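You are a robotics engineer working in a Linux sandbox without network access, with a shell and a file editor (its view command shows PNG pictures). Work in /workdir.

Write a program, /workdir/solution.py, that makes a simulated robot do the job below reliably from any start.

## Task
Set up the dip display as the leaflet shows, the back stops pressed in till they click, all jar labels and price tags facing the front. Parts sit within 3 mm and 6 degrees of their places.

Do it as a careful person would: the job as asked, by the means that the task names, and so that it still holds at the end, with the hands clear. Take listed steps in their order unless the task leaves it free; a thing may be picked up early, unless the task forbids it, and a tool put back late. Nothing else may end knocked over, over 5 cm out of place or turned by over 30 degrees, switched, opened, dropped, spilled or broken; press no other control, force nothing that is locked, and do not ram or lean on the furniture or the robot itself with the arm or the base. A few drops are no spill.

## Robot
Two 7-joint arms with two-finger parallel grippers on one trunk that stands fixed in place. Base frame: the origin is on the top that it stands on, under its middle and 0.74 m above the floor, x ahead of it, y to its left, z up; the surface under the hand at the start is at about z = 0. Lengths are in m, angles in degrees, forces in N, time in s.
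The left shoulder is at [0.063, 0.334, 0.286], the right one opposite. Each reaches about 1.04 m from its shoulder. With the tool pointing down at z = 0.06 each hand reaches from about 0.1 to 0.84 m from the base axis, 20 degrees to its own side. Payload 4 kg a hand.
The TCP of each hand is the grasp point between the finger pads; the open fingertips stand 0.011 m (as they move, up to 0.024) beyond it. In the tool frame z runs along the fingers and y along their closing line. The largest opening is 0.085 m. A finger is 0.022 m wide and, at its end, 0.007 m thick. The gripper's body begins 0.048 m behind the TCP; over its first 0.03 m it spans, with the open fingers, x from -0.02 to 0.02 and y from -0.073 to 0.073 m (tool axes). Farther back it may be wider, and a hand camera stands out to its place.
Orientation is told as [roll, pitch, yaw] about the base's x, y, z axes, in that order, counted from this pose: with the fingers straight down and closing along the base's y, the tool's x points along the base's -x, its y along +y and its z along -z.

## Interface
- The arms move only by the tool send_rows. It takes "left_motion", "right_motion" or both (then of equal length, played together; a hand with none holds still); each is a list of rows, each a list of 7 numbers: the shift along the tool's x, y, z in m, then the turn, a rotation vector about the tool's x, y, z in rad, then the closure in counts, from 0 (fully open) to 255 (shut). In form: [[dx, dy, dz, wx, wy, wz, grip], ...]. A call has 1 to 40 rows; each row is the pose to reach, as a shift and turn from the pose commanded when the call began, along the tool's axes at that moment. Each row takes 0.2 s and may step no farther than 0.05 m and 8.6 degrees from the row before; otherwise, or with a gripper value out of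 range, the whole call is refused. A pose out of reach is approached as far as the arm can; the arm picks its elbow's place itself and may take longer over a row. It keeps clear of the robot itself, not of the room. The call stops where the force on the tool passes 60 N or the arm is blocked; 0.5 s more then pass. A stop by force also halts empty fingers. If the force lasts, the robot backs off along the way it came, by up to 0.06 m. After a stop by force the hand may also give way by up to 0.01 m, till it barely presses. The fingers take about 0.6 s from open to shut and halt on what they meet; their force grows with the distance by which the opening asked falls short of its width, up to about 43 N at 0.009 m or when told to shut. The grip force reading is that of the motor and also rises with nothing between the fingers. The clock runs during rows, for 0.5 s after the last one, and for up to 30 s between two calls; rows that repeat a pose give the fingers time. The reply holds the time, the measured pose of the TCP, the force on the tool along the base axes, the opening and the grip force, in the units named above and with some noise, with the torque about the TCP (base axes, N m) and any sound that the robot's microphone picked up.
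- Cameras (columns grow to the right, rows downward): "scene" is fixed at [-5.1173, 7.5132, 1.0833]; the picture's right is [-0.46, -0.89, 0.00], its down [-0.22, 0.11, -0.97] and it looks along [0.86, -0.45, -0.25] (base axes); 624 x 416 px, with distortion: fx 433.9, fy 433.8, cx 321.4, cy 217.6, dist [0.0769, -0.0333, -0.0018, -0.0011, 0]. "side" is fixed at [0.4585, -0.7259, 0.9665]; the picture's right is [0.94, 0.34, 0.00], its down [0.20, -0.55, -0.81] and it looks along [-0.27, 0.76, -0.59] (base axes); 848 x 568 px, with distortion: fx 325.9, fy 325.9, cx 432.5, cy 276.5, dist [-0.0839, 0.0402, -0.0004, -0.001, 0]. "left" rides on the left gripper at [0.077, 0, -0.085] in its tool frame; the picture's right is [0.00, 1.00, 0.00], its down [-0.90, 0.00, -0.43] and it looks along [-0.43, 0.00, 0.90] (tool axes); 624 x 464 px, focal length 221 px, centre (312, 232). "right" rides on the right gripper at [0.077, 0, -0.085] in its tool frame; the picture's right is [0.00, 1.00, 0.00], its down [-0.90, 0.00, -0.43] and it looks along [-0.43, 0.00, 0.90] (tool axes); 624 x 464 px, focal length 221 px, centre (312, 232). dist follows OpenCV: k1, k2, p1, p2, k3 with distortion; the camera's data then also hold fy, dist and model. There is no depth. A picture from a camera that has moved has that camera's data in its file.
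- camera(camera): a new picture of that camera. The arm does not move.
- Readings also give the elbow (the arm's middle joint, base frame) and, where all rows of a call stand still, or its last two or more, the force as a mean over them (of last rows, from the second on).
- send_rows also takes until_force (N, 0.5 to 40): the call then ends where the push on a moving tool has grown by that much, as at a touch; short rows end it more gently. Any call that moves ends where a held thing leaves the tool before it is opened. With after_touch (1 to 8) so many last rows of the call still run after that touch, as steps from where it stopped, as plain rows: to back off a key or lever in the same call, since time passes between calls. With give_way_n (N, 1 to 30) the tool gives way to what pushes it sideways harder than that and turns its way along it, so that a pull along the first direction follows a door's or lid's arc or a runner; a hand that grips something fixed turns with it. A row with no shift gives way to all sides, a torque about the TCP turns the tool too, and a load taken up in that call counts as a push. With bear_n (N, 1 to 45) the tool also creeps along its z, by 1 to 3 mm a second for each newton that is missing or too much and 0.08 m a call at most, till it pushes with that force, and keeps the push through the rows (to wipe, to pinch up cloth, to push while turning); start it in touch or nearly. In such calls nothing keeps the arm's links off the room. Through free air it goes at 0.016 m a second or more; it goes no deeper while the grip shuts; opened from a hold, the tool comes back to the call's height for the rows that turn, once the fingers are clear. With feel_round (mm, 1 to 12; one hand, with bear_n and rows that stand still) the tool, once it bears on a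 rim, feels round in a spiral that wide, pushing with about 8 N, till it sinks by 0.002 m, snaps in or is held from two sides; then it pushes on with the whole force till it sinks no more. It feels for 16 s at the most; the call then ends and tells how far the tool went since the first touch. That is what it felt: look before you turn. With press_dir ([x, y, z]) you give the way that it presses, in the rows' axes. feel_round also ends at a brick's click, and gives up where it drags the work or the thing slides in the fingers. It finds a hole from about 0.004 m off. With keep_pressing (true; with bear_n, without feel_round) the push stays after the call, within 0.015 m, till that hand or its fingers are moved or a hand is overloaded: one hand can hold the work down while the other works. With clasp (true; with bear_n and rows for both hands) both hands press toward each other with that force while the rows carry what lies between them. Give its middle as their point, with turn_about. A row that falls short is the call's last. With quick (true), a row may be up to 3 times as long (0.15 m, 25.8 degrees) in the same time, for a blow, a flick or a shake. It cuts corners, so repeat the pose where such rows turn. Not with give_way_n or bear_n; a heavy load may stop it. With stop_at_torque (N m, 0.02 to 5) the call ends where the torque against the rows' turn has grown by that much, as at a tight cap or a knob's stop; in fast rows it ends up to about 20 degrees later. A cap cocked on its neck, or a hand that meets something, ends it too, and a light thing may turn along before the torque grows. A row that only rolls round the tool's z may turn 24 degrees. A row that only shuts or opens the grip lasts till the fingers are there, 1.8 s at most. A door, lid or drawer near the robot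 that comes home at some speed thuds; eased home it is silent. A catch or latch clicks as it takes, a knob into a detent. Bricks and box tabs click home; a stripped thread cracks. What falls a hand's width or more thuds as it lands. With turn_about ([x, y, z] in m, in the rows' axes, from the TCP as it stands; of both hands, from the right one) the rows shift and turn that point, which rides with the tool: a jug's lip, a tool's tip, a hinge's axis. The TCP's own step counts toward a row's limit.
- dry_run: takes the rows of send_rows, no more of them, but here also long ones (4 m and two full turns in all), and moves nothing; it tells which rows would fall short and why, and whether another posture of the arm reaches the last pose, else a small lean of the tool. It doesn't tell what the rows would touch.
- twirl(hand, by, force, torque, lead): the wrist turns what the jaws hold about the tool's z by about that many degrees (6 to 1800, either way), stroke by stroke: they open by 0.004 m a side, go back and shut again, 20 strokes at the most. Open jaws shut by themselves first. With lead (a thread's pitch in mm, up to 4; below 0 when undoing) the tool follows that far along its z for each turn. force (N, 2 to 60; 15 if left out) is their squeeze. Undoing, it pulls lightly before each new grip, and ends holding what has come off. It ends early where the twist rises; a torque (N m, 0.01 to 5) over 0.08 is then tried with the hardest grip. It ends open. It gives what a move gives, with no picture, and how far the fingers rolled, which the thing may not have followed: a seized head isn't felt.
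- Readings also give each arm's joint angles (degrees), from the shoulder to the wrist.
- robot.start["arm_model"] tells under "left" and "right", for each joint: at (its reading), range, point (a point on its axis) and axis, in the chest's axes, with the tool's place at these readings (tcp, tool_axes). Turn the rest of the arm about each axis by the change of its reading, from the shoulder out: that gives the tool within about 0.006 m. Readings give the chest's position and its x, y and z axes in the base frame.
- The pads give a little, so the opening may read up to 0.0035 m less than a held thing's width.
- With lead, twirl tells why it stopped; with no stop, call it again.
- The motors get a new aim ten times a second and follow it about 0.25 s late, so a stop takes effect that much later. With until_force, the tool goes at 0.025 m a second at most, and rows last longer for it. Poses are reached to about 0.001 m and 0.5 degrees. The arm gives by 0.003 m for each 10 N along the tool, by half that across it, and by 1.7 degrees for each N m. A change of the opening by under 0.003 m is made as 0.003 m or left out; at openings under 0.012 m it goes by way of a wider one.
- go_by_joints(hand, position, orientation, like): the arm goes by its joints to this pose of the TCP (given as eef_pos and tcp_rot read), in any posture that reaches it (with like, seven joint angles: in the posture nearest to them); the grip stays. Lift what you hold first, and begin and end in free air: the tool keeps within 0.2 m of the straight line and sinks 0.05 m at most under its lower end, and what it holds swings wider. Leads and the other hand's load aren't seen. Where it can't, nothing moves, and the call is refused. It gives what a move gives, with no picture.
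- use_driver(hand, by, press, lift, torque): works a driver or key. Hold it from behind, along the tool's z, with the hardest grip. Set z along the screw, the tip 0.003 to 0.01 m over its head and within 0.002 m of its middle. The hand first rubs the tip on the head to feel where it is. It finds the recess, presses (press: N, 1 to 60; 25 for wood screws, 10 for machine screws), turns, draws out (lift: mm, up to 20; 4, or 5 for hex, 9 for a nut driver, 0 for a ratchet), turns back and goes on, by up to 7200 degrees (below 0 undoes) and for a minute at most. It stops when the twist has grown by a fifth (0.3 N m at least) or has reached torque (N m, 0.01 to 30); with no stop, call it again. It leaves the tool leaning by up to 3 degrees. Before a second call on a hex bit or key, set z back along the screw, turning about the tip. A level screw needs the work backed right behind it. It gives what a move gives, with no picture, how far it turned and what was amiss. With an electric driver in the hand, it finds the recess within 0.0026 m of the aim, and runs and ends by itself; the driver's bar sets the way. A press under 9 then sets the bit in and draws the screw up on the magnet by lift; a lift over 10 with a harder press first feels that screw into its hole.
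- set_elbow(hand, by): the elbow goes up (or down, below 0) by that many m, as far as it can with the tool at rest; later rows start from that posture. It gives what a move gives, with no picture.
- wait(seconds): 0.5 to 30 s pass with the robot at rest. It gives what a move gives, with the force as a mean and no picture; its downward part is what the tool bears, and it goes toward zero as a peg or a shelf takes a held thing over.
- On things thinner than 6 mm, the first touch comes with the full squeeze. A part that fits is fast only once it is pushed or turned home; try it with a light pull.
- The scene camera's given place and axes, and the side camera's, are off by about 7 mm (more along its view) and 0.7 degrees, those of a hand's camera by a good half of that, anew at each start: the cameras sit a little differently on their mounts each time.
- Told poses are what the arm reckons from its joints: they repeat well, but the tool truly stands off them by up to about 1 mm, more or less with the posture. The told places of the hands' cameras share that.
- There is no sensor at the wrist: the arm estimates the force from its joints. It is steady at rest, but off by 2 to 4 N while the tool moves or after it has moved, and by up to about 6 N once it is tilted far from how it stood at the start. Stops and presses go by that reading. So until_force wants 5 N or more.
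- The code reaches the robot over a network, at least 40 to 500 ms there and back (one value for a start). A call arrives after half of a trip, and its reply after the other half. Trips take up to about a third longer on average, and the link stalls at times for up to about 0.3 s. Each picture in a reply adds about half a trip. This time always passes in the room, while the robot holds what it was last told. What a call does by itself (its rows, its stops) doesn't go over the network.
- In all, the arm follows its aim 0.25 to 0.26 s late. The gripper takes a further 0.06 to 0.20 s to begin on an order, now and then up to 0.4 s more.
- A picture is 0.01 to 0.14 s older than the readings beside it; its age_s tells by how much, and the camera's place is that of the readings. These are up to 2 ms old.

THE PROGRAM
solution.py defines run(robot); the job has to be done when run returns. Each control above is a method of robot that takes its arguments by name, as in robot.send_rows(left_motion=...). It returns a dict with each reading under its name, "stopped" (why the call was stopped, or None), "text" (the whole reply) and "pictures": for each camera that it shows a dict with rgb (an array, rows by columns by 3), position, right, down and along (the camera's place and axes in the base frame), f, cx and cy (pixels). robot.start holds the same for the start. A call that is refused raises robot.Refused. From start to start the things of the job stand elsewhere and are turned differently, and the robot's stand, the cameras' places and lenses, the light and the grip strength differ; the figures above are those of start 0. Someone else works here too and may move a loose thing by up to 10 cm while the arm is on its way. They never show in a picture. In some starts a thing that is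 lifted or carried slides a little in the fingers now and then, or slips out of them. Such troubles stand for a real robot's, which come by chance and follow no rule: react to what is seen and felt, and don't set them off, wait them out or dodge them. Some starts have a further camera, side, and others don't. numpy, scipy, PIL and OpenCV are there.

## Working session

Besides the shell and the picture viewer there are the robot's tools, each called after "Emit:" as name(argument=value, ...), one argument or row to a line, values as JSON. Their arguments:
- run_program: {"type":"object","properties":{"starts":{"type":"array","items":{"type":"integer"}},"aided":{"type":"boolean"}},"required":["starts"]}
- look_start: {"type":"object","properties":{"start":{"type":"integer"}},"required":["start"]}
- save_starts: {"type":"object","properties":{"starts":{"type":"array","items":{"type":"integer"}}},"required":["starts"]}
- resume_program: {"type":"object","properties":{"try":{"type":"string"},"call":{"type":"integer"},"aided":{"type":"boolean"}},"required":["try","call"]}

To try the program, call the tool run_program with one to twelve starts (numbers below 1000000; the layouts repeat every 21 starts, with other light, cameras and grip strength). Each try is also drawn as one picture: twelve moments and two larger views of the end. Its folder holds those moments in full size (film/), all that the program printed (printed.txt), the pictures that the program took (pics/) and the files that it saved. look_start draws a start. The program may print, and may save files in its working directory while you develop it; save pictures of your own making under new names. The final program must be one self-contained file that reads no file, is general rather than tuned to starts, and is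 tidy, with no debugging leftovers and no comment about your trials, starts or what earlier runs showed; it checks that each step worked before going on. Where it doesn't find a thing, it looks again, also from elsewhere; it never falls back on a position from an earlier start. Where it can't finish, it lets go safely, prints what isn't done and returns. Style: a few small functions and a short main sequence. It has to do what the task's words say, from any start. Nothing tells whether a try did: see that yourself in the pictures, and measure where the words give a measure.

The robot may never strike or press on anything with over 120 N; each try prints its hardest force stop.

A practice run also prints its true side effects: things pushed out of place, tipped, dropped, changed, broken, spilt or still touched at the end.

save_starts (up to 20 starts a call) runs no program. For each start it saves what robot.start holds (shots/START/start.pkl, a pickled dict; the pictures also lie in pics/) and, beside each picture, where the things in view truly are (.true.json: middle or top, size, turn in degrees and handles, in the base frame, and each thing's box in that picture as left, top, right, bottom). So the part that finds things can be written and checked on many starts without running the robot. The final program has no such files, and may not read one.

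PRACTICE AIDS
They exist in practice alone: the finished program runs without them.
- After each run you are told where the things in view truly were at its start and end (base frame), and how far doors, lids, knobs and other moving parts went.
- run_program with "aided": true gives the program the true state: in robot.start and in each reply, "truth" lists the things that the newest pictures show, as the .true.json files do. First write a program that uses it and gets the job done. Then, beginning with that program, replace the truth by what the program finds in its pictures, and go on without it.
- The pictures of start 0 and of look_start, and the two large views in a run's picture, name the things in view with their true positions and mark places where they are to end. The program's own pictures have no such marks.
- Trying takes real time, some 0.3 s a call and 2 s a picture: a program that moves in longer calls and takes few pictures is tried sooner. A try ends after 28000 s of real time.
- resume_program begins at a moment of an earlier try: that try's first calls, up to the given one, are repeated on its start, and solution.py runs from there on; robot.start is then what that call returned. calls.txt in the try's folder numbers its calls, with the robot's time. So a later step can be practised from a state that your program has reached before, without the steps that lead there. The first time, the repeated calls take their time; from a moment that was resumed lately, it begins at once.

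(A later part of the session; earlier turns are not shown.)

Emit:
run_program(
  starts=[190,194,199,202,203,205,207,196,201,204],
  aided=true,
)

```text
start 190: the program ran to its end; ended at 1626 s after 1064 calls; force stops 0; side effects: none; picture: runs/034_start190/film.png
truly, at the start (base frame, m): red price tag middle [0.068, -0.484, 0.026], turned -83.0 degrees; red bean curd jar middle [0.285, -0.545, 0.037], turned -130.0 degrees; red bean curd jar middle [0.437, -0.655, 0.037], turned -21.0 degrees; yellow price tag middle [0.078, -0.559, 0.026], turned -83.0 degrees; yellow sesame dip jar middle [0.268, -0.642, 0.037], turned -74.0 degrees; yellow sesame dip jar middle [0.389, -0.426, 0.037], turned -88.0 degrees; green price tag middle [0.088, -0.633, 0.026], turned -83.0 degrees; green chive dip jar middle [0.258, -0.45, 0.037], turned -31.0 degrees; green chive dip jar middle [0.44, -0.558, 0.037], turned -126.0 degrees; offer flag middle [0.159, -0.675, 0.083], turned 7.0 degrees; back stop middle [0.133, -0.476, 0.037], turned -83.0 degrees; back stop middle [0.143, -0.55, 0.037], turned -83.0 degrees; back stop middle [0.152, -0.624, 0.037], turned -83.0 degrees; leaflet middle [0.555, -0.2, 0.133], turned -85.0 degrees; shelf fittings carton middle [0.605, 0.19, 0.065], turned -88.0 degrees; tag holder middle [0.114, -0.564, 0.009], turned -83.0 degrees
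truly, at the end (base frame, m): lane divider middle [0.24, -0.148, 0.034], turned -90.0 degrees; lane divider middle [0.24, -0.216, 0.034], turned -90.0 degrees; lane divider middle [0.24, -0.284, 0.034], turned -90.0 degrees; lane divider middle [0.24, -0.352, 0.034], turned -90.0 degrees; front fence middle [0.153, -0.25, 0.023], turned -90.0 degrees; red price tag middle [0.126, -0.182, 0.026], turned -90.0 degrees; red bean curd jar middle [0.242, -0.183, 0.057], turned -89.0 degrees; red bean curd jar middle [0.185, -0.183, 0.057], turned -88.0 degrees; yellow price tag middle [0.126, -0.25, 0.026], turned -90.0 degrees; yellow sesame dip jar middle [0.185, -0.25, 0.057], turned -93.0 degrees; yellow sesame dip jar middle [0.242, -0.25, 0.057], turned -89.0 degrees; green price tag middle [0.126, -0.318, 0.026], turned -90.0 degrees; green chive dip jar middle [0.241, -0.318, 0.057], turned -92.0 degrees; green chive dip jar middle [0.185, -0.318, 0.057], turned -90.0 degrees; offer flag middle [0.32, -0.25, 0.084], turned -90.0 degrees; back stop middle [0.287, -0.25, 0.039], turned -90.0 degrees
the flag is 3 mm out of place
the flag is 3 mm out of place
END t=1626 cpu=215 calls=1064

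start 194: the program ran to its end; ended at 1552 s after 900 calls; force stops 0; side effects: none; picture: runs/034_start194/film.png
truly, at the start (base frame, m): lane divider middle [0.241, 0.549, 0.034], turned -80.0 degrees; lane divider middle [0.248, 0.514, 0.034], turned -80.0 degrees; lane divider middle [0.254, 0.478, 0.034], turned -80.0 degrees; lane divider middle [0.26, 0.443, 0.034], turned -80.0 degrees; front fence middle [0.235, 0.585, 0.023], turned 10.0 degrees; red bean curd jar middle [0.285, -0.045, 0.037], turned -130.0 degrees; red bean curd jar middle [0.388, -0.138, 0.037], turned -55.0 degrees; yellow price tag middle [0.114, -0.027, 0.026], turned -100.0 degrees; yellow sesame dip jar middle [0.293, -0.142, 0.037], turned -62.0 degrees; yellow sesame dip jar middle [0.387, 0.115, 0.037], turned -131.0 degrees; green price tag middle [0.101, -0.101, 0.026], turned -100.0 degrees; green chive dip jar middle [0.288, 0.048, 0.037], turned -16.0 degrees; green chive dip jar middle [0.417, -0.029, 0.037], turned -99.0 degrees; offer flag middle [0.156, -0.163, 0.083], turned -10.0 degrees; back stop middle [0.19, 0.035, 0.037], turned -100.0 degrees; back stop middle [0.178, -0.039, 0.037], turned -100.0 degrees
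truly, at the end (base frame, m): lane divider middle [0.24, 0.284, 0.034], turned -90.0 degrees; lane divider middle [0.24, 0.352, 0.034], turned -90.0 degrees; lane divider middle [0.24, 0.216, 0.034], turned -90.0 degrees; lane divider middle [0.24, 0.148, 0.034], turned -90.0 degrees; front fence middle [0.153, 0.25, 0.023], turned -90.0 degrees; red price tag middle [0.126, 0.318, 0.026], turned -90.0 degrees; red bean curd jar middle [0.241, 0.318, 0.057], turned -89.0 degrees; red bean curd jar middle [0.186, 0.318, 0.057], turned -90.0 degrees; yellow price tag middle [0.126, 0.25, 0.026], turned -90.0 degrees; yellow sesame dip jar middle [0.185, 0.25, 0.057], turned -90.0 degrees; yellow sesame dip jar middle [0.242, 0.251, 0.057], turned -90.0 degrees; green price tag middle [0.126, 0.182, 0.026], turned -90.0 degrees; green chive dip jar middle [0.242, 0.182, 0.057], turned -90.0 degrees; green chive dip jar middle [0.186, 0.182, 0.057], turned -91.0 degrees; offer flag middle [0.32, 0.25, 0.084], turned -90.0 degrees; back stop middle [0.287, 0.318, 0.039], turned -92.0 degrees
the red jar has been moved
the red jar has slipped out of the fingers
the yellow jar is 3 mm out of place
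the hand cannot lower the red tag
no hand can bring the red tag to its place
END t=1552 cpu=160 calls=900

start 199: the program ran to its end; ended at 1382 s after 901 calls; force stops 0; side effects: none; picture: runs/034_start199/film.png
truly, at the start (base frame, m): lane divider middle [0.23, 0.053, 0.034], turned -70.0 degrees; lane divider middle [0.242, 0.019, 0.034], turned -70.0 degrees; lane divider middle [0.254, -0.015, 0.034], turned -70.0 degrees; lane divider middle [0.267, -0.048, 0.034], turned -70.0 degrees; front fence middle [0.217, 0.087, 0.023], turned 20.0 degrees; red price tag middle [0.124, -0.491, 0.026], turned -118.0 degrees; red bean curd jar middle [0.285, -0.545, 0.037], turned -130.0 degrees; red bean curd jar middle [0.389, -0.648, 0.037], turned -31.0 degrees; yellow price tag middle [0.088, -0.558, 0.026], turned -118.0 degrees; yellow sesame dip jar middle [0.27, -0.632, 0.037], turned -93.0 degrees; yellow sesame dip jar middle [0.413, -0.366, 0.037], turned -75.0 degrees; green price tag middle [0.053, -0.624, 0.026], turned -118.0 degrees; green chive dip jar middle [0.295, -0.456, 0.037], turned -46.0 degrees; green chive dip jar middle [0.384, -0.494, 0.037], turned -152.0 degrees; offer flag middle [0.087, -0.7, 0.083], turned -28.0 degrees; back stop middle [0.181, -0.522, 0.037], turned -118.0 degrees
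truly, at the end (base frame, m): lane divider middle [0.24, -0.148, 0.034], turned -90.0 degrees; lane divider middle [0.24, -0.216, 0.034], turned -90.0 degrees; lane divider middle [0.24, -0.284, 0.034], turned -90.0 degrees; lane divider middle [0.24, -0.352, 0.034], turned -90.0 degrees; front fence middle [0.153, -0.25, 0.023], turned -90.0 degrees; red price tag middle [0.126, -0.182, 0.026], turned -90.0 degrees; red bean curd jar middle [0.242, -0.182, 0.057], turned -90.0 degrees; red bean curd jar middle [0.185, -0.181, 0.057], turned -89.0 degrees; yellow price tag middle [0.126, -0.25, 0.026], turned -90.0 degrees; yellow sesame dip jar middle [0.185, -0.25, 0.057], turned -89.0 degrees; yellow sesame dip jar middle [0.241, -0.25, 0.057], turned -90.0 degrees; green price tag middle [0.126, -0.318, 0.026], turned -90.0 degrees; green chive dip jar middle [0.241, -0.317, 0.057], turned -91.0 degrees; green chive dip jar middle [0.185, -0.317, 0.057], turned -92.0 degrees; offer flag middle [0.32, -0.25, 0.084], turned -90.0 degrees; back stop middle [0.287, -0.25, 0.039], turned -90.0 degrees
the left hand finds no way
the flag is 3 mm out of place
END t=1382 cpu=168 calls=901

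start 202: the program ran to its end; ended at 1459 s after 943 calls; force stops 0; side effects: none; picture: runs/034_start202/film.png
truly, at the start (base frame, m): lane divider middle [0.269, 0.553, 0.034], turned -100.0 degrees; lane divider middle [0.263, 0.518, 0.034], turned -100.0 degrees; lane divider middle [0.257, 0.482, 0.034], turned -100.0 degrees; lane divider middle [0.251, 0.447, 0.034], turned -100.0 degrees; front fence middle [0.275, 0.589, 0.023], turned -10.0 degrees; red bean curd jar middle [0.285, -0.045, 0.037], turned -130.0 degrees; red bean curd jar middle [0.414, -0.156, 0.037], turned -59.0 degrees; yellow price tag middle [0.087, -0.054, 0.026], turned -88.0 degrees; yellow sesame dip jar middle [0.253, -0.171, 0.037], turned -38.0 degrees; yellow sesame dip jar middle [0.381, 0.048, 0.037], turned -121.0 degrees; green price tag middle [0.09, -0.129, 0.026], turned -88.0 degrees; green chive dip jar middle [0.245, 0.053, 0.037], turned -37.0 degrees; green chive dip jar middle [0.402, -0.059, 0.037], turned 175.0 degrees; offer flag middle [0.157, -0.177, 0.083], turned 2.0 degrees; back stop middle [0.15, 0.024, 0.037], turned -88.0 degrees; back stop middle [0.152, -0.051, 0.037], turned -88.0 degrees
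truly, at the end (base frame, m): lane divider middle [0.24, 0.284, 0.034], turned -90.0 degrees; lane divider middle [0.24, 0.352, 0.034], turned -90.0 degrees; lane divider middle [0.24, 0.216, 0.034], turned -90.0 degrees; lane divider middle [0.24, 0.148, 0.034], turned -90.0 degrees; front fence middle [0.153, 0.25, 0.023], turned -90.0 degrees; red price tag middle [0.126, 0.318, 0.026], turned -90.0 degrees; red bean curd jar middle [0.242, 0.318, 0.057], turned -91.0 degrees; red bean curd jar middle [0.186, 0.319, 0.057], turned -90.0 degrees; yellow price tag middle [0.126, 0.25, 0.026], turned -90.0 degrees; yellow sesame dip jar middle [0.185, 0.25, 0.057], turned -89.0 degrees; yellow sesame dip jar middle [0.242, 0.25, 0.057], turned -92.0 degrees; green price tag middle [0.126, 0.182, 0.026], turned -90.0 degrees; green chive dip jar middle [0.243, 0.182, 0.057], turned -90.0 degrees; green chive dip jar middle [0.184, 0.182, 0.057], turned -91.0 degrees; offer flag middle [0.32, 0.25, 0.084], turned -90.0 degrees; back stop middle [0.287, 0.25, 0.039], turned -90.0 degrees
the red jar has been moved
the hand cannot lower the red tag
no hand can bring the red tag to its place
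the red jar is 3 mm out of place
END t=1459 cpu=180 calls=942

start 203: the program ran to its end; ended at 2686 s after 1595 calls; force stops 0; side effects: none; picture: runs/034_start203/film.png
truly, at the start (base frame, m): lane divider middle [0.226, 0.083, 0.034], turned -96.0 degrees; lane divider middle [0.223, 0.047, 0.034], turned -96.0 degrees; lane divider middle [0.219, 0.011, 0.034], turned -96.0 degrees; lane divider middle [0.215, -0.025, 0.034], turned -96.0 degrees; front fence middle [0.23, 0.118, 0.023], turned -6.0 degrees; red price tag middle [0.01, -0.5, 0.026], turned -68.0 degrees; red bean curd jar middle [0.285, -0.545, 0.037], turned -130.0 degrees; red bean curd jar middle [0.391, -0.672, 0.037], turned -21.0 degrees; yellow price tag middle [0.038, -0.57, 0.026], turned -68.0 degrees; yellow sesame dip jar middle [0.289, -0.638, 0.037], turned -85.0 degrees; yellow sesame dip jar middle [0.388, -0.408, 0.037], turned -70.0 degrees; green price tag middle [0.065, -0.639, 0.026], turned -68.0 degrees; green chive dip jar middle [0.281, -0.461, 0.037], turned -19.0 degrees; green chive dip jar middle [0.426, -0.544, 0.037], turned -128.0 degrees; offer flag middle [0.145, -0.663, 0.083], turned 22.0 degrees; back stop middle [0.07, -0.476, 0.037], turned -68.0 degrees
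truly, at the end (base frame, m): lane divider middle [0.24, -0.148, 0.034], turned -90.0 degrees; lane divider middle [0.24, -0.216, 0.034], turned -90.0 degrees; lane divider middle [0.24, -0.284, 0.034], turned -90.0 degrees; lane divider middle [0.24, -0.352, 0.034], turned -90.0 degrees; front fence middle [0.153, -0.251, 0.023], turned -90.0 degrees; red price tag middle [0.126, -0.182, 0.026], turned -90.0 degrees; red bean curd jar middle [0.242, -0.182, 0.057], turned -90.0 degrees; red bean curd jar middle [0.185, -0.182, 0.057], turned -89.0 degrees; yellow price tag middle [0.126, -0.25, 0.026], turned -90.0 degrees; yellow sesame dip jar middle [0.186, -0.251, 0.057], turned -91.0 degrees; yellow sesame dip jar middle [0.242, -0.251, 0.057], turned -92.0 degrees; green price tag middle [0.34, 0.246, 0.005], turned -79.0 degrees; green chive dip jar middle [0.242, -0.319, 0.057], turned -90.0 degrees; green chive dip jar middle [0.184, -0.318, 0.057], turned -90.0 degrees; offer flag middle [0.145, -0.662, 0.083], turned 22.0 degrees; back stop middle [0.287, -0.182, 0.039], turned -90.0 degrees
the yellow jar is 2 mm out of place
the red jar is 2 mm out of place
the hand cannot lower the green tag
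the right hand finds no way
the right hand finds no way
the hand cannot lower the green tag
no hand can bring the green tag to its place
the hand cannot lower the green tag
no hand can bring the green tag to its place
the hand cannot lower the green tag
no hand can bring the green tag to its place
the hand cannot lower the green tag
Stopped: too many mishaps. Not done: green tag, flag
END t=2686 cpu=595 calls=1595

start 205: the program ran to its end; ended at 1236 s after 808 calls; force stops 0; side effects: none; picture: runs/034_start205/film.png
truly, at the start (base frame, m): lane divider middle [0.239, 0.54, 0.034], turned -86.0 degrees; lane divider middle [0.242, 0.504, 0.034], turned -86.0 degrees; lane divider middle [0.245, 0.468, 0.034], turned -86.0 degrees; lane divider middle [0.248, 0.432, 0.034], turned -86.0 degrees; front fence middle [0.236, 0.576, 0.023], turned 4.0 degrees; red price tag middle [0.111, 0.066, 0.026], turned -98.0 degrees; red bean curd jar middle [0.285, -0.045, 0.037], turned -130.0 degrees; red bean curd jar middle [0.39, -0.146, 0.037], turned 3.0 degrees; yellow price tag middle [0.1, -0.008, 0.026], turned -98.0 degrees; yellow sesame dip jar middle [0.305, -0.16, 0.037], turned -53.0 degrees; yellow sesame dip jar middle [0.397, 0.1, 0.037], turned -100.0 degrees; green price tag middle [0.09, -0.082, 0.026], turned -98.0 degrees; green chive dip jar middle [0.263, 0.049, 0.037], turned -33.0 degrees; green chive dip jar middle [0.38, -0.048, 0.037], turned -95.0 degrees; offer flag middle [0.146, -0.142, 0.083], turned -8.0 degrees; back stop middle [0.176, 0.057, 0.037], turned -98.0 degrees
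truly, at the end (base frame, m): lane divider middle [0.24, 0.352, 0.034], turned -90.0 degrees; lane divider middle [0.24, 0.284, 0.034], turned -90.0 degrees; lane divider middle [0.24, 0.216, 0.034], turned -90.0 degrees; lane divider middle [0.24, 0.148, 0.034], turned -90.0 degrees; front fence middle [0.153, 0.249, 0.023], turned -90.0 degrees; red price tag middle [0.126, 0.318, 0.026], turned -90.0 degrees; red bean curd jar middle [0.242, 0.318, 0.057], turned -89.0 degrees; red bean curd jar middle [0.186, 0.318, 0.057], turned -88.0 degrees; yellow price tag middle [0.126, 0.25, 0.026], turned -90.0 degrees; yellow sesame dip jar middle [0.185, 0.249, 0.057], turned -90.0 degrees; yellow sesame dip jar middle [0.243, 0.249, 0.057], turned -91.0 degrees; green price tag middle [0.126, 0.182, 0.026], turned -90.0 degrees; green chive dip jar middle [0.243, 0.182, 0.057], turned -90.0 degrees; green chive dip jar middle [0.185, 0.181, 0.057], turned -90.0 degrees; offer flag middle [0.32, 0.25, 0.084], turned -90.0 degrees; back stop middle [0.287, 0.25, 0.039], turned -90.0 degrees
the yellow jar is 3 mm out of place
END t=1236 cpu=126 calls=808

start 207: the program ran to its end; ended at 1816 s after 1091 calls; force stops 0; side effects: none; picture: runs/034_start207/film.png
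truly, at the start (base frame, m): lane divider middle [0.184, 0.032, 0.034], turned -90.0 degrees; lane divider middle [0.184, -0.004, 0.034], turned -90.0 degrees; lane divider middle [0.184, -0.04, 0.034], turned -90.0 degrees; lane divider middle [0.184, -0.076, 0.034], turned -90.0 degrees; front fence middle [0.184, 0.068, 0.023], turned 0.0 degrees; red price tag middle [0.062, -0.476, 0.026], turned -91.0 degrees; red bean curd jar middle [0.285, -0.545, 0.037], turned -130.0 degrees; red bean curd jar middle [0.42, -0.661, 0.037], turned -32.0 degrees; yellow price tag middle [0.061, -0.551, 0.026], turned -91.0 degrees; yellow sesame dip jar middle [0.293, -0.658, 0.037], turned -66.0 degrees; yellow sesame dip jar middle [0.371, -0.442, 0.037], turned -91.0 degrees; green price tag middle [0.06, -0.626, 0.026], turned -91.0 degrees; green chive dip jar middle [0.29, -0.453, 0.037], turned -37.0 degrees; green chive dip jar middle [0.403, -0.56, 0.037], turned -142.0 degrees; offer flag middle [0.125, -0.678, 0.083], turned -1.0 degrees; back stop middle [0.127, -0.477, 0.037], turned -91.0 degrees
truly, at the end (base frame, m): lane divider middle [0.24, -0.148, 0.034], turned -90.0 degrees; lane divider middle [0.24, -0.216, 0.034], turned -90.0 degrees; lane divider middle [0.24, -0.284, 0.034], turned -90.0 degrees; lane divider middle [0.24, -0.352, 0.034], turned -90.0 degrees; front fence middle [0.153, -0.25, 0.023], turned -90.0 degrees; red price tag middle [0.126, -0.182, 0.026], turned -90.0 degrees; red bean curd jar middle [0.241, -0.182, 0.057], turned -90.0 degrees; red bean curd jar middle [0.185, -0.182, 0.057], turned -89.0 degrees; yellow price tag middle [0.126, -0.25, 0.026], turned -90.0 degrees; yellow sesame dip jar middle [0.185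, -0.25, 0.057], turned -91.0 degrees; yellow sesame dip jar middle [0.241, -0.25, 0.057], turned -89.0 degrees; green price tag middle [0.126, -0.318, 0.026], turned -90.0 degrees; green chive dip jar middle [0.242, -0.318, 0.057], turned -91.0 degrees; green chive dip jar middle [0.186, -0.318, 0.057], turned -91.0 degrees; offer flag middle [0.32, -0.25, 0.084], turned -90.0 degrees; back stop middle [0.287, -0.25, 0.039], turned -90.0 degrees
the red jar is 3 mm out of place
the hand cannot lower the green tag
no hand can bring the green tag to its place
the hand cannot lower the green tag
no hand can bring the green tag to its place
END t=1816 cpu=245 calls=1091

start 196: the program ran to its end; ended at 1158 s after 820 calls; force stops 0; side effects: none; picture: runs/034_start196/film.png
truly, at the start (base frame, m): lane divider middle [0.186, 0.193, 0.034], turned -90.0 degrees; lane divider middle [0.186, 0.157, 0.034], turned -90.0 degrees; lane divider middle [0.186, 0.121, 0.034], turned -90.0 degrees; lane divider middle [0.186, 0.085, 0.034], turned -90.0 degrees; red price tag middle [0.185, -0.346, 0.026], turned -94.0 degrees; red bean curd jar middle [0.335, -0.395, 0.037], turned -130.0 degrees; red bean curd jar middle [0.501, -0.439, 0.037], turned -10.0 degrees; yellow price tag middle [0.18, -0.421, 0.026], turned -94.0 degrees; yellow sesame dip jar middle [0.345, -0.492, 0.037], turned -63.0 degrees; yellow sesame dip jar middle [0.445, -0.303, 0.037], turned -115.0 degrees; green price tag middle [0.174, -0.496, 0.026], turned -94.0 degrees; green chive dip jar middle [0.338, -0.3, 0.037], turned -25.0 degrees; green chive dip jar middle [0.42, -0.395, 0.037], turned -130.0 degrees; offer flag middle [0.236, -0.551, 0.083],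 turned -4.0 degrees; back stop middle [0.25, -0.351, 0.037], turned -94.0 degrees; back stop middle [0.244, -0.425, 0.037], turned -94.0 degrees
truly, at the end (base frame, m): lane divider middle [0.29, 0.002, 0.034], turned -90.0 degrees; lane divider middle [0.29, -0.066, 0.034], turned -90.0 degrees; lane divider middle [0.29, -0.134, 0.034], turned -90.0 degrees; lane divider middle [0.29, -0.202, 0.034], turned -90.0 degrees; front fence middle [0.203, -0.1, 0.023], turned -90.0 degrees; red price tag middle [0.176, -0.032, 0.026], turned -90.0 degrees; red bean curd jar middle [0.292, -0.032, 0.057], turned -90.0 degrees; red bean curd jar middle [0.235, -0.032, 0.057], turned -88.0 degrees; yellow price tag middle [0.176, -0.1, 0.026], turned -90.0 degrees; yellow sesame dip jar middle [0.235, -0.1, 0.057], turned -91.0 degrees; yellow sesame dip jar middle [0.292, -0.1, 0.057], turned -88.0 degrees; green price tag middle [0.176, -0.168, 0.026], turned -90.0 degrees; green chive dip jar middle [0.292, -0.169, 0.057], turned -90.0 degrees; green chive dip jar middle [0.234, -0.169, 0.057], turned -89.0 degrees; offer flag middle [0.37, -0.1, 0.084], turned -90.0 degrees; back stop middle [0.337, -0.1, 0.039], turned -90.0 degrees
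the fingers missed the red tag
END t=1158 cpu=158 calls=820

start 201: the program ran to its end; ended at 1213 s after 801 calls; force stops 0; side effects: none; picture: runs/034_start201/film.png
truly, at the start (base frame, m): lane divider middle [0.207, 0.131, 0.034], turned -66.0 degrees; lane divider middle [0.222, 0.098, 0.034], turned -66.0 degrees; lane divider middle [0.237, 0.065, 0.034], turned -66.0 degrees; lane divider middle [0.251, 0.032, 0.034], turned -66.0 degrees; front fence middle [0.193, 0.164, 0.023], turned 24.0 degrees; red bean curd jar middle [0.335, -0.495, 0.037], turned -130.0 degrees; red bean curd jar middle [0.443, -0.611, 0.037], turned -45.0 degrees; yellow sesame dip jar middle [0.339, -0.628, 0.037], turned -76.0 degrees; yellow sesame dip jar middle [0.439, -0.377, 0.037], turned -98.0 degrees; green chive dip jar middle [0.335, -0.41, 0.037], turned -35.0 degrees; green chive dip jar middle [0.427, -0.483, 0.037], turned -158.0 degrees; offer flag middle [0.247, -0.657, 0.083], turned 6.0 degrees; back stop middle [0.225, -0.457, 0.037], turned -84.0 degrees; back stop middle [0.233, -0.531, 0.037], turned -84.0 degrees; back stop middle [0.241, -0.606, 0.037], turned -84.0 degrees; leaflet middle [0.63, -0.203, 0.133], turned -78.0 degrees
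truly, at the end (base frame, m): lane divider middle [0.29, -0.098, 0.034], turned -90.0 degrees; lane divider middle [0.29, -0.166, 0.034], turned -90.0 degrees; lane divider middle [0.29, -0.234, 0.034], turned -90.0 degrees; lane divider middle [0.29, -0.302, 0.034], turned -90.0 degrees; front fence middle [0.203, -0.2, 0.023], turned -90.0 degrees; red price tag middle [0.176, -0.132, 0.026], turned -90.0 degrees; red bean curd jar middle [0.291, -0.132, 0.057], turned -90.0 degrees; red bean curd jar middle [0.234, -0.132, 0.057], turned -90.0 degrees; yellow price tag middle [0.176, -0.2, 0.026], turned -90.0 degrees; yellow sesame dip jar middle [0.235, -0.199, 0.057], turned -90.0 degrees; yellow sesame dip jar middle [0.292, -0.2, 0.057], turned -89.0 degrees; green price tag middle [0.176, -0.268, 0.026], turned -90.0 degrees; green chive dip jar middle [0.292, -0.268, 0.057], turned -90.0 degrees; green chive dip jar middle [0.236, -0.268, 0.057], turned -90.0 degrees; offer flag middle [0.37, -0.2, 0.084], turned -90.0 degrees; back stop middle [0.337, -0.2, 0.039], turned -90.0 degrees
END t=1213 cpu=106 calls=801

start 204: the program ran to its end; ended at 1287 s after 836 calls; force stops 0; side effects: none; picture: runs/034_start204/film.png
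truly, at the start (base frame, m): lane divider middle [0.193, 0.103, 0.034], turned -96.0 degrees; lane divider middle [0.189, 0.067, 0.034], turned -96.0 degrees; lane divider middle [0.185, 0.032, 0.034], turned -96.0 degrees; lane divider middle [0.181, -0.004, 0.034], turned -96.0 degrees; front fence middle [0.197, 0.139, 0.023], turned -6.0 degrees; red price tag middle [0.135, -0.458, 0.026], turned -78.0 degrees; red bean curd jar middle [0.335, -0.495, 0.037], turned -130.0 degrees; red bean curd jar middle [0.504, -0.508, 0.037], turned -8.0 degrees; yellow price tag middle [0.15, -0.532, 0.026], turned -78.0 degrees; yellow sesame dip jar middle [0.323, -0.618, 0.037], turned -87.0 degrees; yellow sesame dip jar middle [0.423, -0.384, 0.037], turned -96.0 degrees; green price tag middle [0.165, -0.605, 0.026], turned -78.0 degrees; green chive dip jar middle [0.335, -0.408, 0.037], turned -32.0 degrees; green chive dip jar middle [0.42, -0.495, 0.037], turned -130.0 degrees; offer flag middle [0.239, -0.642, 0.083], turned 12.0 degrees; back stop middle [0.199, -0.445, 0.037], turned -78.0 degrees
truly, at the end (base frame, m): lane divider middle [0.29, -0.098, 0.034], turned -90.0 degrees; lane divider middle [0.29, -0.166, 0.034], turned -90.0 degrees; lane divider middle [0.29, -0.234, 0.034], turned -90.0 degrees; lane divider middle [0.29, -0.302, 0.034], turned -90.0 degrees; front fence middle [0.203, -0.2, 0.023], turned -90.0 degrees; red price tag middle [0.176, -0.132, 0.026], turned -90.0 degrees; red bean curd jar middle [0.292, -0.132, 0.057], turned -88.0 degrees; red bean curd jar middle [0.235, -0.132, 0.057], turned -89.0 degrees; yellow price tag middle [0.176, -0.2, 0.026], turned -90.0 degrees; yellow sesame dip jar middle [0.234,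 -0.201, 0.057], turned -90.0 degrees; yellow sesame dip jar middle [0.291, -0.2, 0.057], turned -89.0 degrees; green price tag middle [0.176, -0.268, 0.026], turned -90.0 degrees; green chive dip jar middle [0.292, -0.268, 0.057], turned -91.0 degrees; green chive dip jar middle [0.236, -0.268, 0.057], turned -92.0 degrees; offer flag middle [0.37, -0.2, 0.084], turned -90.0 degrees; back stop middle [0.337, -0.2, 0.039], turned -90.0 degrees
the green jar has been moved
END t=1286 cpu=146 calls=836
```

```bash
cd /workdir; for s in 203 207 194 202; do echo "== $s"; grep -n "next_move\|dry \|Mishap\|refused\|> swing" runs/034_start$s/log.txt | awk '/tag/{f=1} f' | cut -c1-260 | sed 's/  */ /g' | head -34; done
```

```text
== 203
444: = next_move green tag@[ 66.1 -639.8 5.3]/22 [ 126.1 -317.9 5.5]/-0.0 -> 14.7 green tag@[ 66.1 -639.8 5.3]/22 right grasp(w9 [ 0. 0. 44.] lean1) [360. 240. 0.]/60.0 None (14.2s)
452: #786 dry right hand would fall short: row 24, 25, 26 (row 24: joint 6 at its end (1 is at the shoulder); short by 0.038 m and 1.0 degrees; 
453: #787 dry right hand would fall short: row 24, 25, 26 (row 24: joint 6 at its end (1 is at the shoulder); short by 0.038 m and 1.0 degrees; 
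454: #788 dry right hand would fall short: row 25, 26 (row 25: joint 6 at its end (1 is at the shoulder); short by 0.029 m and 1.0 degrees; anot
455: #789 dry right hand would fall short: row 24, 25, 26 (row 24: joint 6 at its end (1 is at the shoulder); short by 0.038 m and 1.0 degrees; 
456: > swing #789 t=1155 right [359.4 240.4 70.1]/-30.0 None <<run_path>.Scene object at 0x7fe25897e350> <<run_path>.Scene object at 0x7fe25897e6d0>
471: = next_move green tag@[360.4 240.7 0.3]/60 [ 126.1 -317.9 5.5]/-0.0 -> 6.3 green tag@[360.4 240.7 0.3]/60 left grasp(w56 [ 9. 1. 55.] lean24) [ 126.1 -317.9 5.5]/-0.0 None (1.4s)
478: > swing #838 t=1254 left [ 140.2 -317.1 90.9]/5.1 None <<run_path>.Scene object at 0x7fe25897fdd0> <<run_path>.Scene object at 0x7fe25897fd50>
483: #844 dry left hand would fall short: row 1, 2, 3 (row 1: the arm would meet the other arm; short by 0.006 m and 0.0 degrees; another postur
484: #845 dry left hand would fall short: row 1, 2, 3 (row 1: the arm would meet the other arm; short by 0.006 m and 0.0 degrees; another postur
485: #846 dry left hand would fall short: row 1, 2, 3 (row 1: the arm would meet the other arm; short by 0.005 m and 1.0 degrees; another postur
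486: #847 dry left hand would fall short: row 1, 2, 3 (row 1: the arm would meet the other arm; short by 0.004 m and 2.0 degrees; another postur
487: #848 dry left hand would fall short: row 1, 2, 3 (row 1: the arm would meet the other arm; short by 0.006 m and 0.0 degrees; another postur
488: #849 dry left hand would fall short: row 1, 2, 3 (row 1: the arm would meet the other arm; short by 0.007 m and 1.0 degrees; no clear postu
491:Mishap: the hand cannot lower the green tag
505: = next_move green tag@[359.4 247.8 4.4]/-168 up[-1. -0. -0.] [ 125.4 -318.2 5. ]/-0.2 -> -6.36 green tag@[359.4 247.8 4.4]/-168 up[-1. -0. -0.] left grasp(w9 [ 0. 0. 44.] lean1) [400. 80. 0.]/0.0 10.4 green tag@[359.4 247.8 4.4]/-168 up[-1. -
507: #880 dry right hand would fall short: row 27, 28, 29, 30, 31 (row 27: joint 6 at its end (1 is at the shoulder); short by 0.069 m and 10.0 
508: > swing #880 t=1342 right [395.5 251.9 67.4]/-173.5 0.061 <<run_path>.Scene object at 0x7fe25897ecd0> <<run_path>.Scene object at 0x7fe25897f150>
512:Mishap: the right hand finds no way
514: = next_move yellow tag@[ 37.2 -569.9 5.9]/22 [ 125.7 -250.2 5.3]/-0.2 -> 12.9 yellow tag@[ 37.2 -569.9 5.9]/22 right grasp(w9 [ 0. -4. 43.] lean14) [400. 80. 0.]/-60.0 None (7.9s)
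534: = next_move yellow tag@[401.5 81.2 -0.4]/-60 [ 125.7 -250.2 5.3]/-0.2 -> 3.18 yellow tag@[401.5 81.2 -0.4]/-60 left grasp(w56 [ 4. 0. 52.] lean9) [ 125.7 -250.2 5.3]/-0.2 None (0.3s)
552: = next_move red tag@[ 10.1 -501.7 6.5]/22 [ 125.7 -182.3 5.8]/-0.1 -> 12.6 red tag@[ 10.1 -501.7 6.5]/22 right grasp(w9 [ 0. -5. 43.] lean19) [400. 80. 0.]/0.0 None (3.9s)
554: #972 dry left hand would fall short: row 1 (row 1: the arm would meet the other arm; short by 0.109 m and 0.0 degrees; another posture of t
574: = next_move red tag@[398.9 81.6 0.5]/-0 [ 125.7 -182.3 5.8]/-0.1 -> 2.87 red tag@[398.9 81.6 0.5]/-0 left grasp(w9 [ 0. 2. 55.] lean6) [ 125.7 -182.3 5.8]/-0.1 None (1.9s)
592: = next_move green tag@[359.4 247.8 4.4]/-168 up[-1. -0. -0.] [ 125.5 -318.3 4.8]/-0.2 -> -6.36 green tag@[359.4 247.8 4.4]/-168 up[-1. -0. -0.] left grasp(w9 [ 0. 0. 44.] lean1) [400. 80. 0.]/0.0 10.4 green tag@[359.4 247.8 4.4]/-168 up[-1. -
594: #1075 dry right hand would fall short: row 27, 28, 29, 30, 31 (row 27: joint 6 at its end (1 is at the shoulder); short by 0.069 m and 10.0 
595: > swing #1075 t=1718 right [395.5 251.9 67.4]/-173.5 0.061 <<run_path>.Scene object at 0x7fe2564e9c50> <<run_path>.Scene object at 0x7fe2564ea2d0>
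599:Mishap: the right hand finds no way
601: = next_move green tag@[359.4 247.8 4.4]/-168 up[-1. -0. -0.] [ 125.5 -318.3 4.8]/-0.2 -> -3.91 green tag@[359.4 247.8 4.4]/-168 up[-1. -0. -0.] left grasp(w9 [ 0. 0. 44.] lean1) [400. 80. 0.]/0.0 11.8 green tag@[359.4 247.8 4.4]/-168 up[-1. -
603: #1079 dry right hand would fall short: row 29, 30 (row 29: joint 4, 6 at its end (1 is at the shoulder); short by 0.024 m and 1.0 degrees; a
604: > swing #1079 t=1726 right [384.6 250.7 67.2]/6.5 0.061 <<run_path>.Scene object at 0x7fe2564eb550> <<run_path>.Scene object at 0x7fe2564ea3d0>
629: = next_move green tag@[399.7 79.7 0.2]/-1 [ 125.5 -318.3 4.8]/-0.2 -> 12.7 green tag@[399.7 79.7 0.2]/-1 left grasp(w9 [ 0. -1. 44.] lean4) [360. 240. 0.]/60.0 None (10.6s)
648: = next_move green tag@[359.8 239.7 0.5]/60 [ 125.5 -318.3 4.8]/-0.2 -> 6.55 green tag@[359.8 239.7 0.5]/60 left grasp(w56 [ 9. 1. 55.] lean24) [ 125.5 -318.3 4.8]/-0.2 None (1.8s)
656: > swing #1201 t=1961 left [ 139.9 -317.5 91.1]/4.9 None <<run_path>.Scene object at 0x7fe2562427d0> <<run_path>.Scene object at 0x7fe256240f50>
== 207
389: = next_move green tag@[ 60.5 -625.9 5.5]/-0 [ 125.7 -318.3 5.5]/-0.0 -> 14.8 green tag@[ 60.5 -625.9 5.5]/-0 right grasp(w9 [ 0. 0. 44.] lean1) [360. 200. 0.]/60.0 None (12.2s)
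409: = next_move green tag@[359.3 201.1 0.4]/60 [ 125.7 -318.3 5.5]/-0.0 -> 6.28 green tag@[359.3 201.1 0.4]/60 left grasp(w56 [ 9. 1. 55.] lean24) [ 125.7 -318.3 5.5]/-0.0 None (1.7s)
416: > swing #704 t=1070 left [ 138.9 -317.1 90.6]/4.9 None <<run_path>.Scene object at 0x7f72625dd950> <<run_path>.Scene object at 0x7f72625dd750>
421: #710 dry left hand would fall short: row 1, 2, 3 (row 1: the arm would meet the other arm; short by 0.004 m and 0.0 degrees; another postur
422: #711 dry left hand would fall short: row 1, 2, 3 (row 1: the arm would meet the other arm; short by 0.004 m and 0.0 degrees; another postur
423: #712 dry left hand would fall short: row 1, 2, 3 (row 1: the arm would meet the other arm; short by 0.003 m and 1.0 degrees; another postur
424: #713 dry left hand would fall short: row 2, 3 (row 2: the arm would meet the other arm; short by 0.135 m and 0.0 degrees; another posture o
425: #714 dry left hand would fall short: row 1, 2, 3 (row 1: the arm would meet the other arm; short by 0.004 m and 0.0 degrees; another postur
426: #715 dry left hand would fall short: row 1, 2, 3 (row 1: the arm would meet the other arm; short by 0.005 m and 1.0 degrees; another postur
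429:Mishap: the hand cannot lower the green tag
443: = next_move green tag@[241.6 199.9 1.1]/0 [ 126.2 -317.5 5.5]/0.0 -> inf None None None None None (9.1s)
445:Mishap: no hand can bring the green tag to its place
447: = next_move yellow tag@[ 61.4 -551.3 6. ]/-1 [ 126.2 -249.5 5.6]/0.0 -> 10.7 yellow tag@[ 61.4 -551.3 6. ]/-1 right grasp(w9 [ 0. -2. 43.] lean9) [360. 200. 0.]/60.0 None (4.7s)
469: = next_move yellow tag@[359.2 201.2 0.4]/60 [ 126.2 -249.5 5.6]/0.0 -> 1.96 yellow tag@[359.2 201.2 0.4]/60 left grasp(w56 [ 4. 0. 52.] lean9) [ 126.2 -249.5 5.6]/0.0 None (0.2s)
487: = next_move red tag@[ 61.6 -477.4 6.2]/-1 [ 125.7 -181.4 5.2]/0.1 -> 13.4 red tag@[ 61.6 -477.4 6.2]/-1 right grasp(w9 [ 0. -5. 43.] lean19) [400. 80. 0.]/0.0 None (7.5s)
507: = next_move red tag@[400.9 82.9 -2.2]/0 [ 125.7 -181.4 5.2]/0.1 -> 3.1 red tag@[400.9 82.9 -2.2]/0 left grasp(w9 [ 0. 2. 55.] lean6) [ 125.7 -181.4 5.2]/0.1 None (1.9s)
525: = next_move green tag@[241.6 199.9 1.1]/0 [ 126.2 -317.8 4.7]/0.2 -> 6.57 green tag@[241.6 199.9 1.1]/0 left grasp(w56 [ 9. 1. 55.] lean24) [ 126.2 -317.8 4.7]/0.2 None (1.2s)
532: > swing #959 t=1570 left [ 139.5 -316.7 90.4]/5.2 None <<run_path>.Scene object at 0x7f72623b16d0> <<run_path>.Scene object at 0x7f72623b1a50>
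537: #965 dry left hand would fall short: row 1, 2, 3 (row 1: the arm would meet the other arm; short by 0.005 m and 0.0 degrees; another postur
538: #966 dry left hand would fall short: row 1, 2, 3 (row 1: the arm would meet the other arm; short by 0.005 m and 0.0 degrees; another postur
539: #967 dry left hand would fall short: row 1, 2, 3 (row 1: the arm would meet the other arm; short by 0.004 m and 1.0 degrees; another postur
540: #968 dry left hand would fall short: row 2, 3 (row 2: the arm would meet the other arm; short by 0.143 m and 0.0 degrees; another posture o
541: #969 dry left hand would fall short: row 1, 2, 3 (row 1: the arm would meet the other arm; short by 0.006 m and 1.0 degrees; another postur
542: #970 dry left hand would fall short: row 1, 2, 3 (row 1: the arm would meet the other arm; short by 0.005 m and 0.0 degrees; another postur
545:Mishap: the hand cannot lower the green tag
560: = next_move green tag@[241.4 200.3 1.2]/-0 [ 126.6 -317.4 5.5]/0.1 -> inf None None None None None (6.3s)
562:Mishap: no hand can bring the green tag to its place
564: = next_move green tag@[241.4 200.3 1.2]/-0 [ 126.6 -317.4 5.5]/0.1 -> 7.57 green tag@[241.4 200.3 1.2]/-0 left grasp(w56 [ 9. 1. 55.] lean24) [ 126.6 -317.4 5.5]/0.1 None (0.8s)
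571: > swing #1021 t=1699 left [ 140.3 -316.3 91.3]/5.1 None <<run_path>.Scene object at 0x7f7262274fd0> <<run_path>.Scene object at 0x7f7262275050>
601: = next_move flag@[ 123.4 -677.9 6.3]/89 [ 320.2 -249.1 5.8]/0.0 -> 1.16 flag@[ 123.4 -677.9 6.3]/89 right grasp(w4 [ 0. 0. 145.] lean0) [ 320.2 -249.1 5.8]/0.0 None (0.2s)
== 194
412: = next_move red tag@[126.5 46.5 6.7]/-10 [126.8 318. 5.2]/-0.1 -> 7.66 red tag@[126.5 46.5 6.7]/-10 right grasp(w56 [ 9. -1. 55.] lean24) [126.8 318. 5.2]/-0.1 None (2.8s)
420: > swing #711 t=1220 right [140.7 317.1 91.1]/-5.1 None <<run_path>.Scene object at 0x7f23c1f39850> <<run_path>.Scene object at 0x7f23c1f398d0>
425: #717 dry right hand would fall short: row 1, 2, 3 (row 1: the arm would meet the other arm; short by 0.005 m and 0.0 degrees; another postu
426: #718 dry right hand would fall short: row 1, 2, 3 (row 1: the arm would meet the other arm; short by 0.005 m and 0.0 degrees; another postu
427: #719 dry right hand would fall short: row 1, 2, 3 (row 1: the arm would meet the other arm; short by 0.004 m and 1.0 degrees; another postu
428: #720 dry right hand would fall short: row 2, 3 (row 2: the arm would meet the other arm; short by 0.141 m and 0.0 degrees; another posture 
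429: #721 dry right hand would fall short: row 1, 2, 3 (row 1: the arm would meet the other arm; short by 0.006 m and 1.0 degrees; another postu
430: #722 dry right hand would fall short: row 1, 2, 3 (row 1: the arm would meet the other arm; short by 0.005 m and 0.0 degrees; another postu
439:Mishap: the hand cannot lower the red tag
441: = next_move red tag@[126.2 46.7 6.8]/-10 [126.4 317.9 4.8]/0.1 -> inf None None None None None (11.6s)
443:Mishap: no hand can bring the red tag to its place
445: = next_move yellow tag@[114.6 -27. 5.6]/-10 [126.5 249.9 4.9]/0.1 -> 2.47 yellow tag@[114.6 -27. 5.6]/-10 right grasp(w56 [ 4. 0. 52.] lean9) [126.5 249.9 4.9]/0.1 None (0.2s)
459: #758 dry right hand would fall short: row 6 (row 6: the arm would meet the other arm; short by 0.173 m and 0.0 degrees; another posture of 
465: = next_move green tag@[ 101.7 -100.8 5.1]/-10 [126.6 181.9 5.4]/0.1 -> 5.62 green tag@[ 101.7 -100.8 5.1]/-10 right grasp(w56 [-2. 0. 52.] lean6) [126.6 181.9 5.4]/0.1 None (3.9s)
484: = next_move red tag@[126.4 47. 5.7]/-10 [126.3 318. 5.2]/-0.0 -> 6.57 red tag@[126.4 47. 5.7]/-10 right grasp(w56 [ 9. -1. 55.] lean24) [126.3 318. 5.2]/-0.0 None (2.4s)
492: > swing #822 t=1392 right [141.1 317.2 90.7]/-5.1 None <<run_path>.Scene object at 0x7f23bfbc8c50> <<run_path>.Scene object at 0x7f23bfbc8cd0>
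505: #848 dry right hand would fall short: row 1, 2 (row 1: the arm would meet the other arm; short by 0.128 m and 0.0 degrees; another posture 
523: = next_move flag@[ 157.3 -160.7 4.8]/80 [320.8 250.2 5.7]/-0.0 -> 1.16 flag@[ 157.3 -160.7 4.8]/80 left grasp(w4 [ 0. 0. 145.] lean0) [320.8 250.2 5.7]/-0.0 None (0.2s)
== 202
383: = next_move red tag@[85. 21.6 6.1]/2 [126.7 317.9 5.5]/-0.0 -> 7.66 red tag@[85. 21.6 6.1]/2 right grasp(w56 [ 9. -1. 55.] lean24) [126.7 317.9 5.5]/-0.0 None (2.6s)
391: > swing #682 t=1053 right [140.1 317.1 90.9]/-5.1 None <<run_path>.Scene object at 0x7f65946352d0> <<run_path>.Scene object at 0x7f6594635350>
392: !! refused go_by_joints it found no way there; nothing moved
397: #688 dry right hand would fall short: row 1, 2, 3 (row 1: the arm would meet the other arm; short by 0.004 m and 0.0 degrees; another postu
398: #689 dry right hand would fall short: row 1, 2, 3 (row 1: the arm would meet the other arm; short by 0.004 m and 0.0 degrees; another postu
399: #690 dry right hand would fall short: row 1, 2, 3 (row 1: the arm would meet the other arm; short by 0.005 m and 1.0 degrees; another postu
400: #691 dry right hand would fall short: row 1, 2, 3 (row 1: the arm would meet the other arm; short by 0.003 m and 1.0 degrees; another postu
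401: #692 dry right hand would fall short: row 2, 3 (row 2: the arm would meet the other arm; short by 0.136 m and 0.0 degrees; another posture 
402: #693 dry right hand would fall short: row 1, 2, 3 (row 1: the arm would meet the other arm; short by 0.004 m and 0.0 degrees; another postu
411:Mishap: the hand cannot lower the red tag
413: = next_move red tag@[85.1 22. 6.1]/2 [127.9 318. 4.8]/-0.2 -> inf None None None None None (10.7s)
415:Mishap: no hand can bring the red tag to its place
417: = next_move yellow tag@[ 89.3 -52.6 5.6]/2 [127.6 250. 5.1]/-0.2 -> 2.89 yellow tag@[ 89.3 -52.6 5.6]/2 right grasp(w56 [ 4. 0. 52.] lean9) [127.6 250. 5.1]/-0.2 None (0.3s)
436: = next_move green tag@[ 91.9 -127.5 5.6]/2 [127.5 182.2 5.9]/-0.1 -> 8.49 green tag@[ 91.9 -127.5 5.6]/2 left grasp(w9 [ 0. 0. 44.] lean1) [ 89.2 -52.5 5. ]/2.0 None (21.8s)
438: #741 dry right hand would fall short: row 1 (row 1: the arm would meet the other arm; short by 0.097 m and 0.0 degrees; another posture of 
451: = next_move green tag@[ 88.7 -53.9 6. ]/2 [127.5 182.2 5.9]/-0.1 -> 5.24 green tag@[ 88.7 -53.9 6. ]/2 left grasp(w9 [ 0. -28. 54.] lean19) [127.5 182.2 5.9]/-0.1 None (3.2s)
470: = next_move red tag@[83.8 21.5 5.9]/2 [127.9 318.3 5.4]/-0.2 -> 6.54 red tag@[83.8 21.5 5.9]/2 right grasp(w56 [ 9. -1. 55.] lean24) [127.9 318.3 5.4]/-0.2 None (2.2s)
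478: > swing #831 t=1297 right [141.6 317.2 91.3]/-5.2 None <<run_path>.Scene object at 0x7f659462a850> <<run_path>.Scene object at 0x7f659462aad0>
483: #837 dry right hand would fall short: row 1, 2, 3 (row 1: the arm would meet the other arm; short by 0.005 m and 0.0 degrees; another postu
484: #838 dry right hand would fall short: row 1, 2, 3 (row 1: the arm would meet the other arm; short by 0.005 m and 0.0 degrees; another postu
485: #839 dry right hand would fall short: row 1, 2, 3 (row 1: the arm would meet the other arm; short by 0.005 m and 1.0 degrees; another postu
486: #840 dry right hand would fall short: row 1, 2, 3 (row 1: the arm would meet the other arm; short by 0.004 m and 1.0 degrees; another postu
496: #862 dry right hand would fall short: row 1, 2 (row 1: the arm would meet the other arm; short by 0.125 m and 0.0 degrees; another posture 
509:Mishap: the red jar is 3 mm out of place
511: = next_move red jar@[188.2 316.3 20.3]/-0 [186.4 318.1 20.3]/-0.1 -> 1.28 red jar@[188.2 316.3 20.3]/-0 right grasp(w46 [ 0. 0. 83.] lean0) [186.4 318.1 20.3]/-0.1 None (0.2s)
513: #868 dry right hand would fall short: row 5, 6 (row 5: joint 4, 6 at its end (1 is at the shoulder); short by 0.012 m and 1.0 degrees; anot
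547: = next_move flag@[ 159. -174.8 5.1]/92 [320.3 249.9 6.1]/-0.1 -> 0.155 flag@[ 159. -174.8 5.1]/92 left grasp(w4 [ 0. 0. 145.] lean0) [320.3 249.9 6.1]/-0.1 None (0.2s)
```

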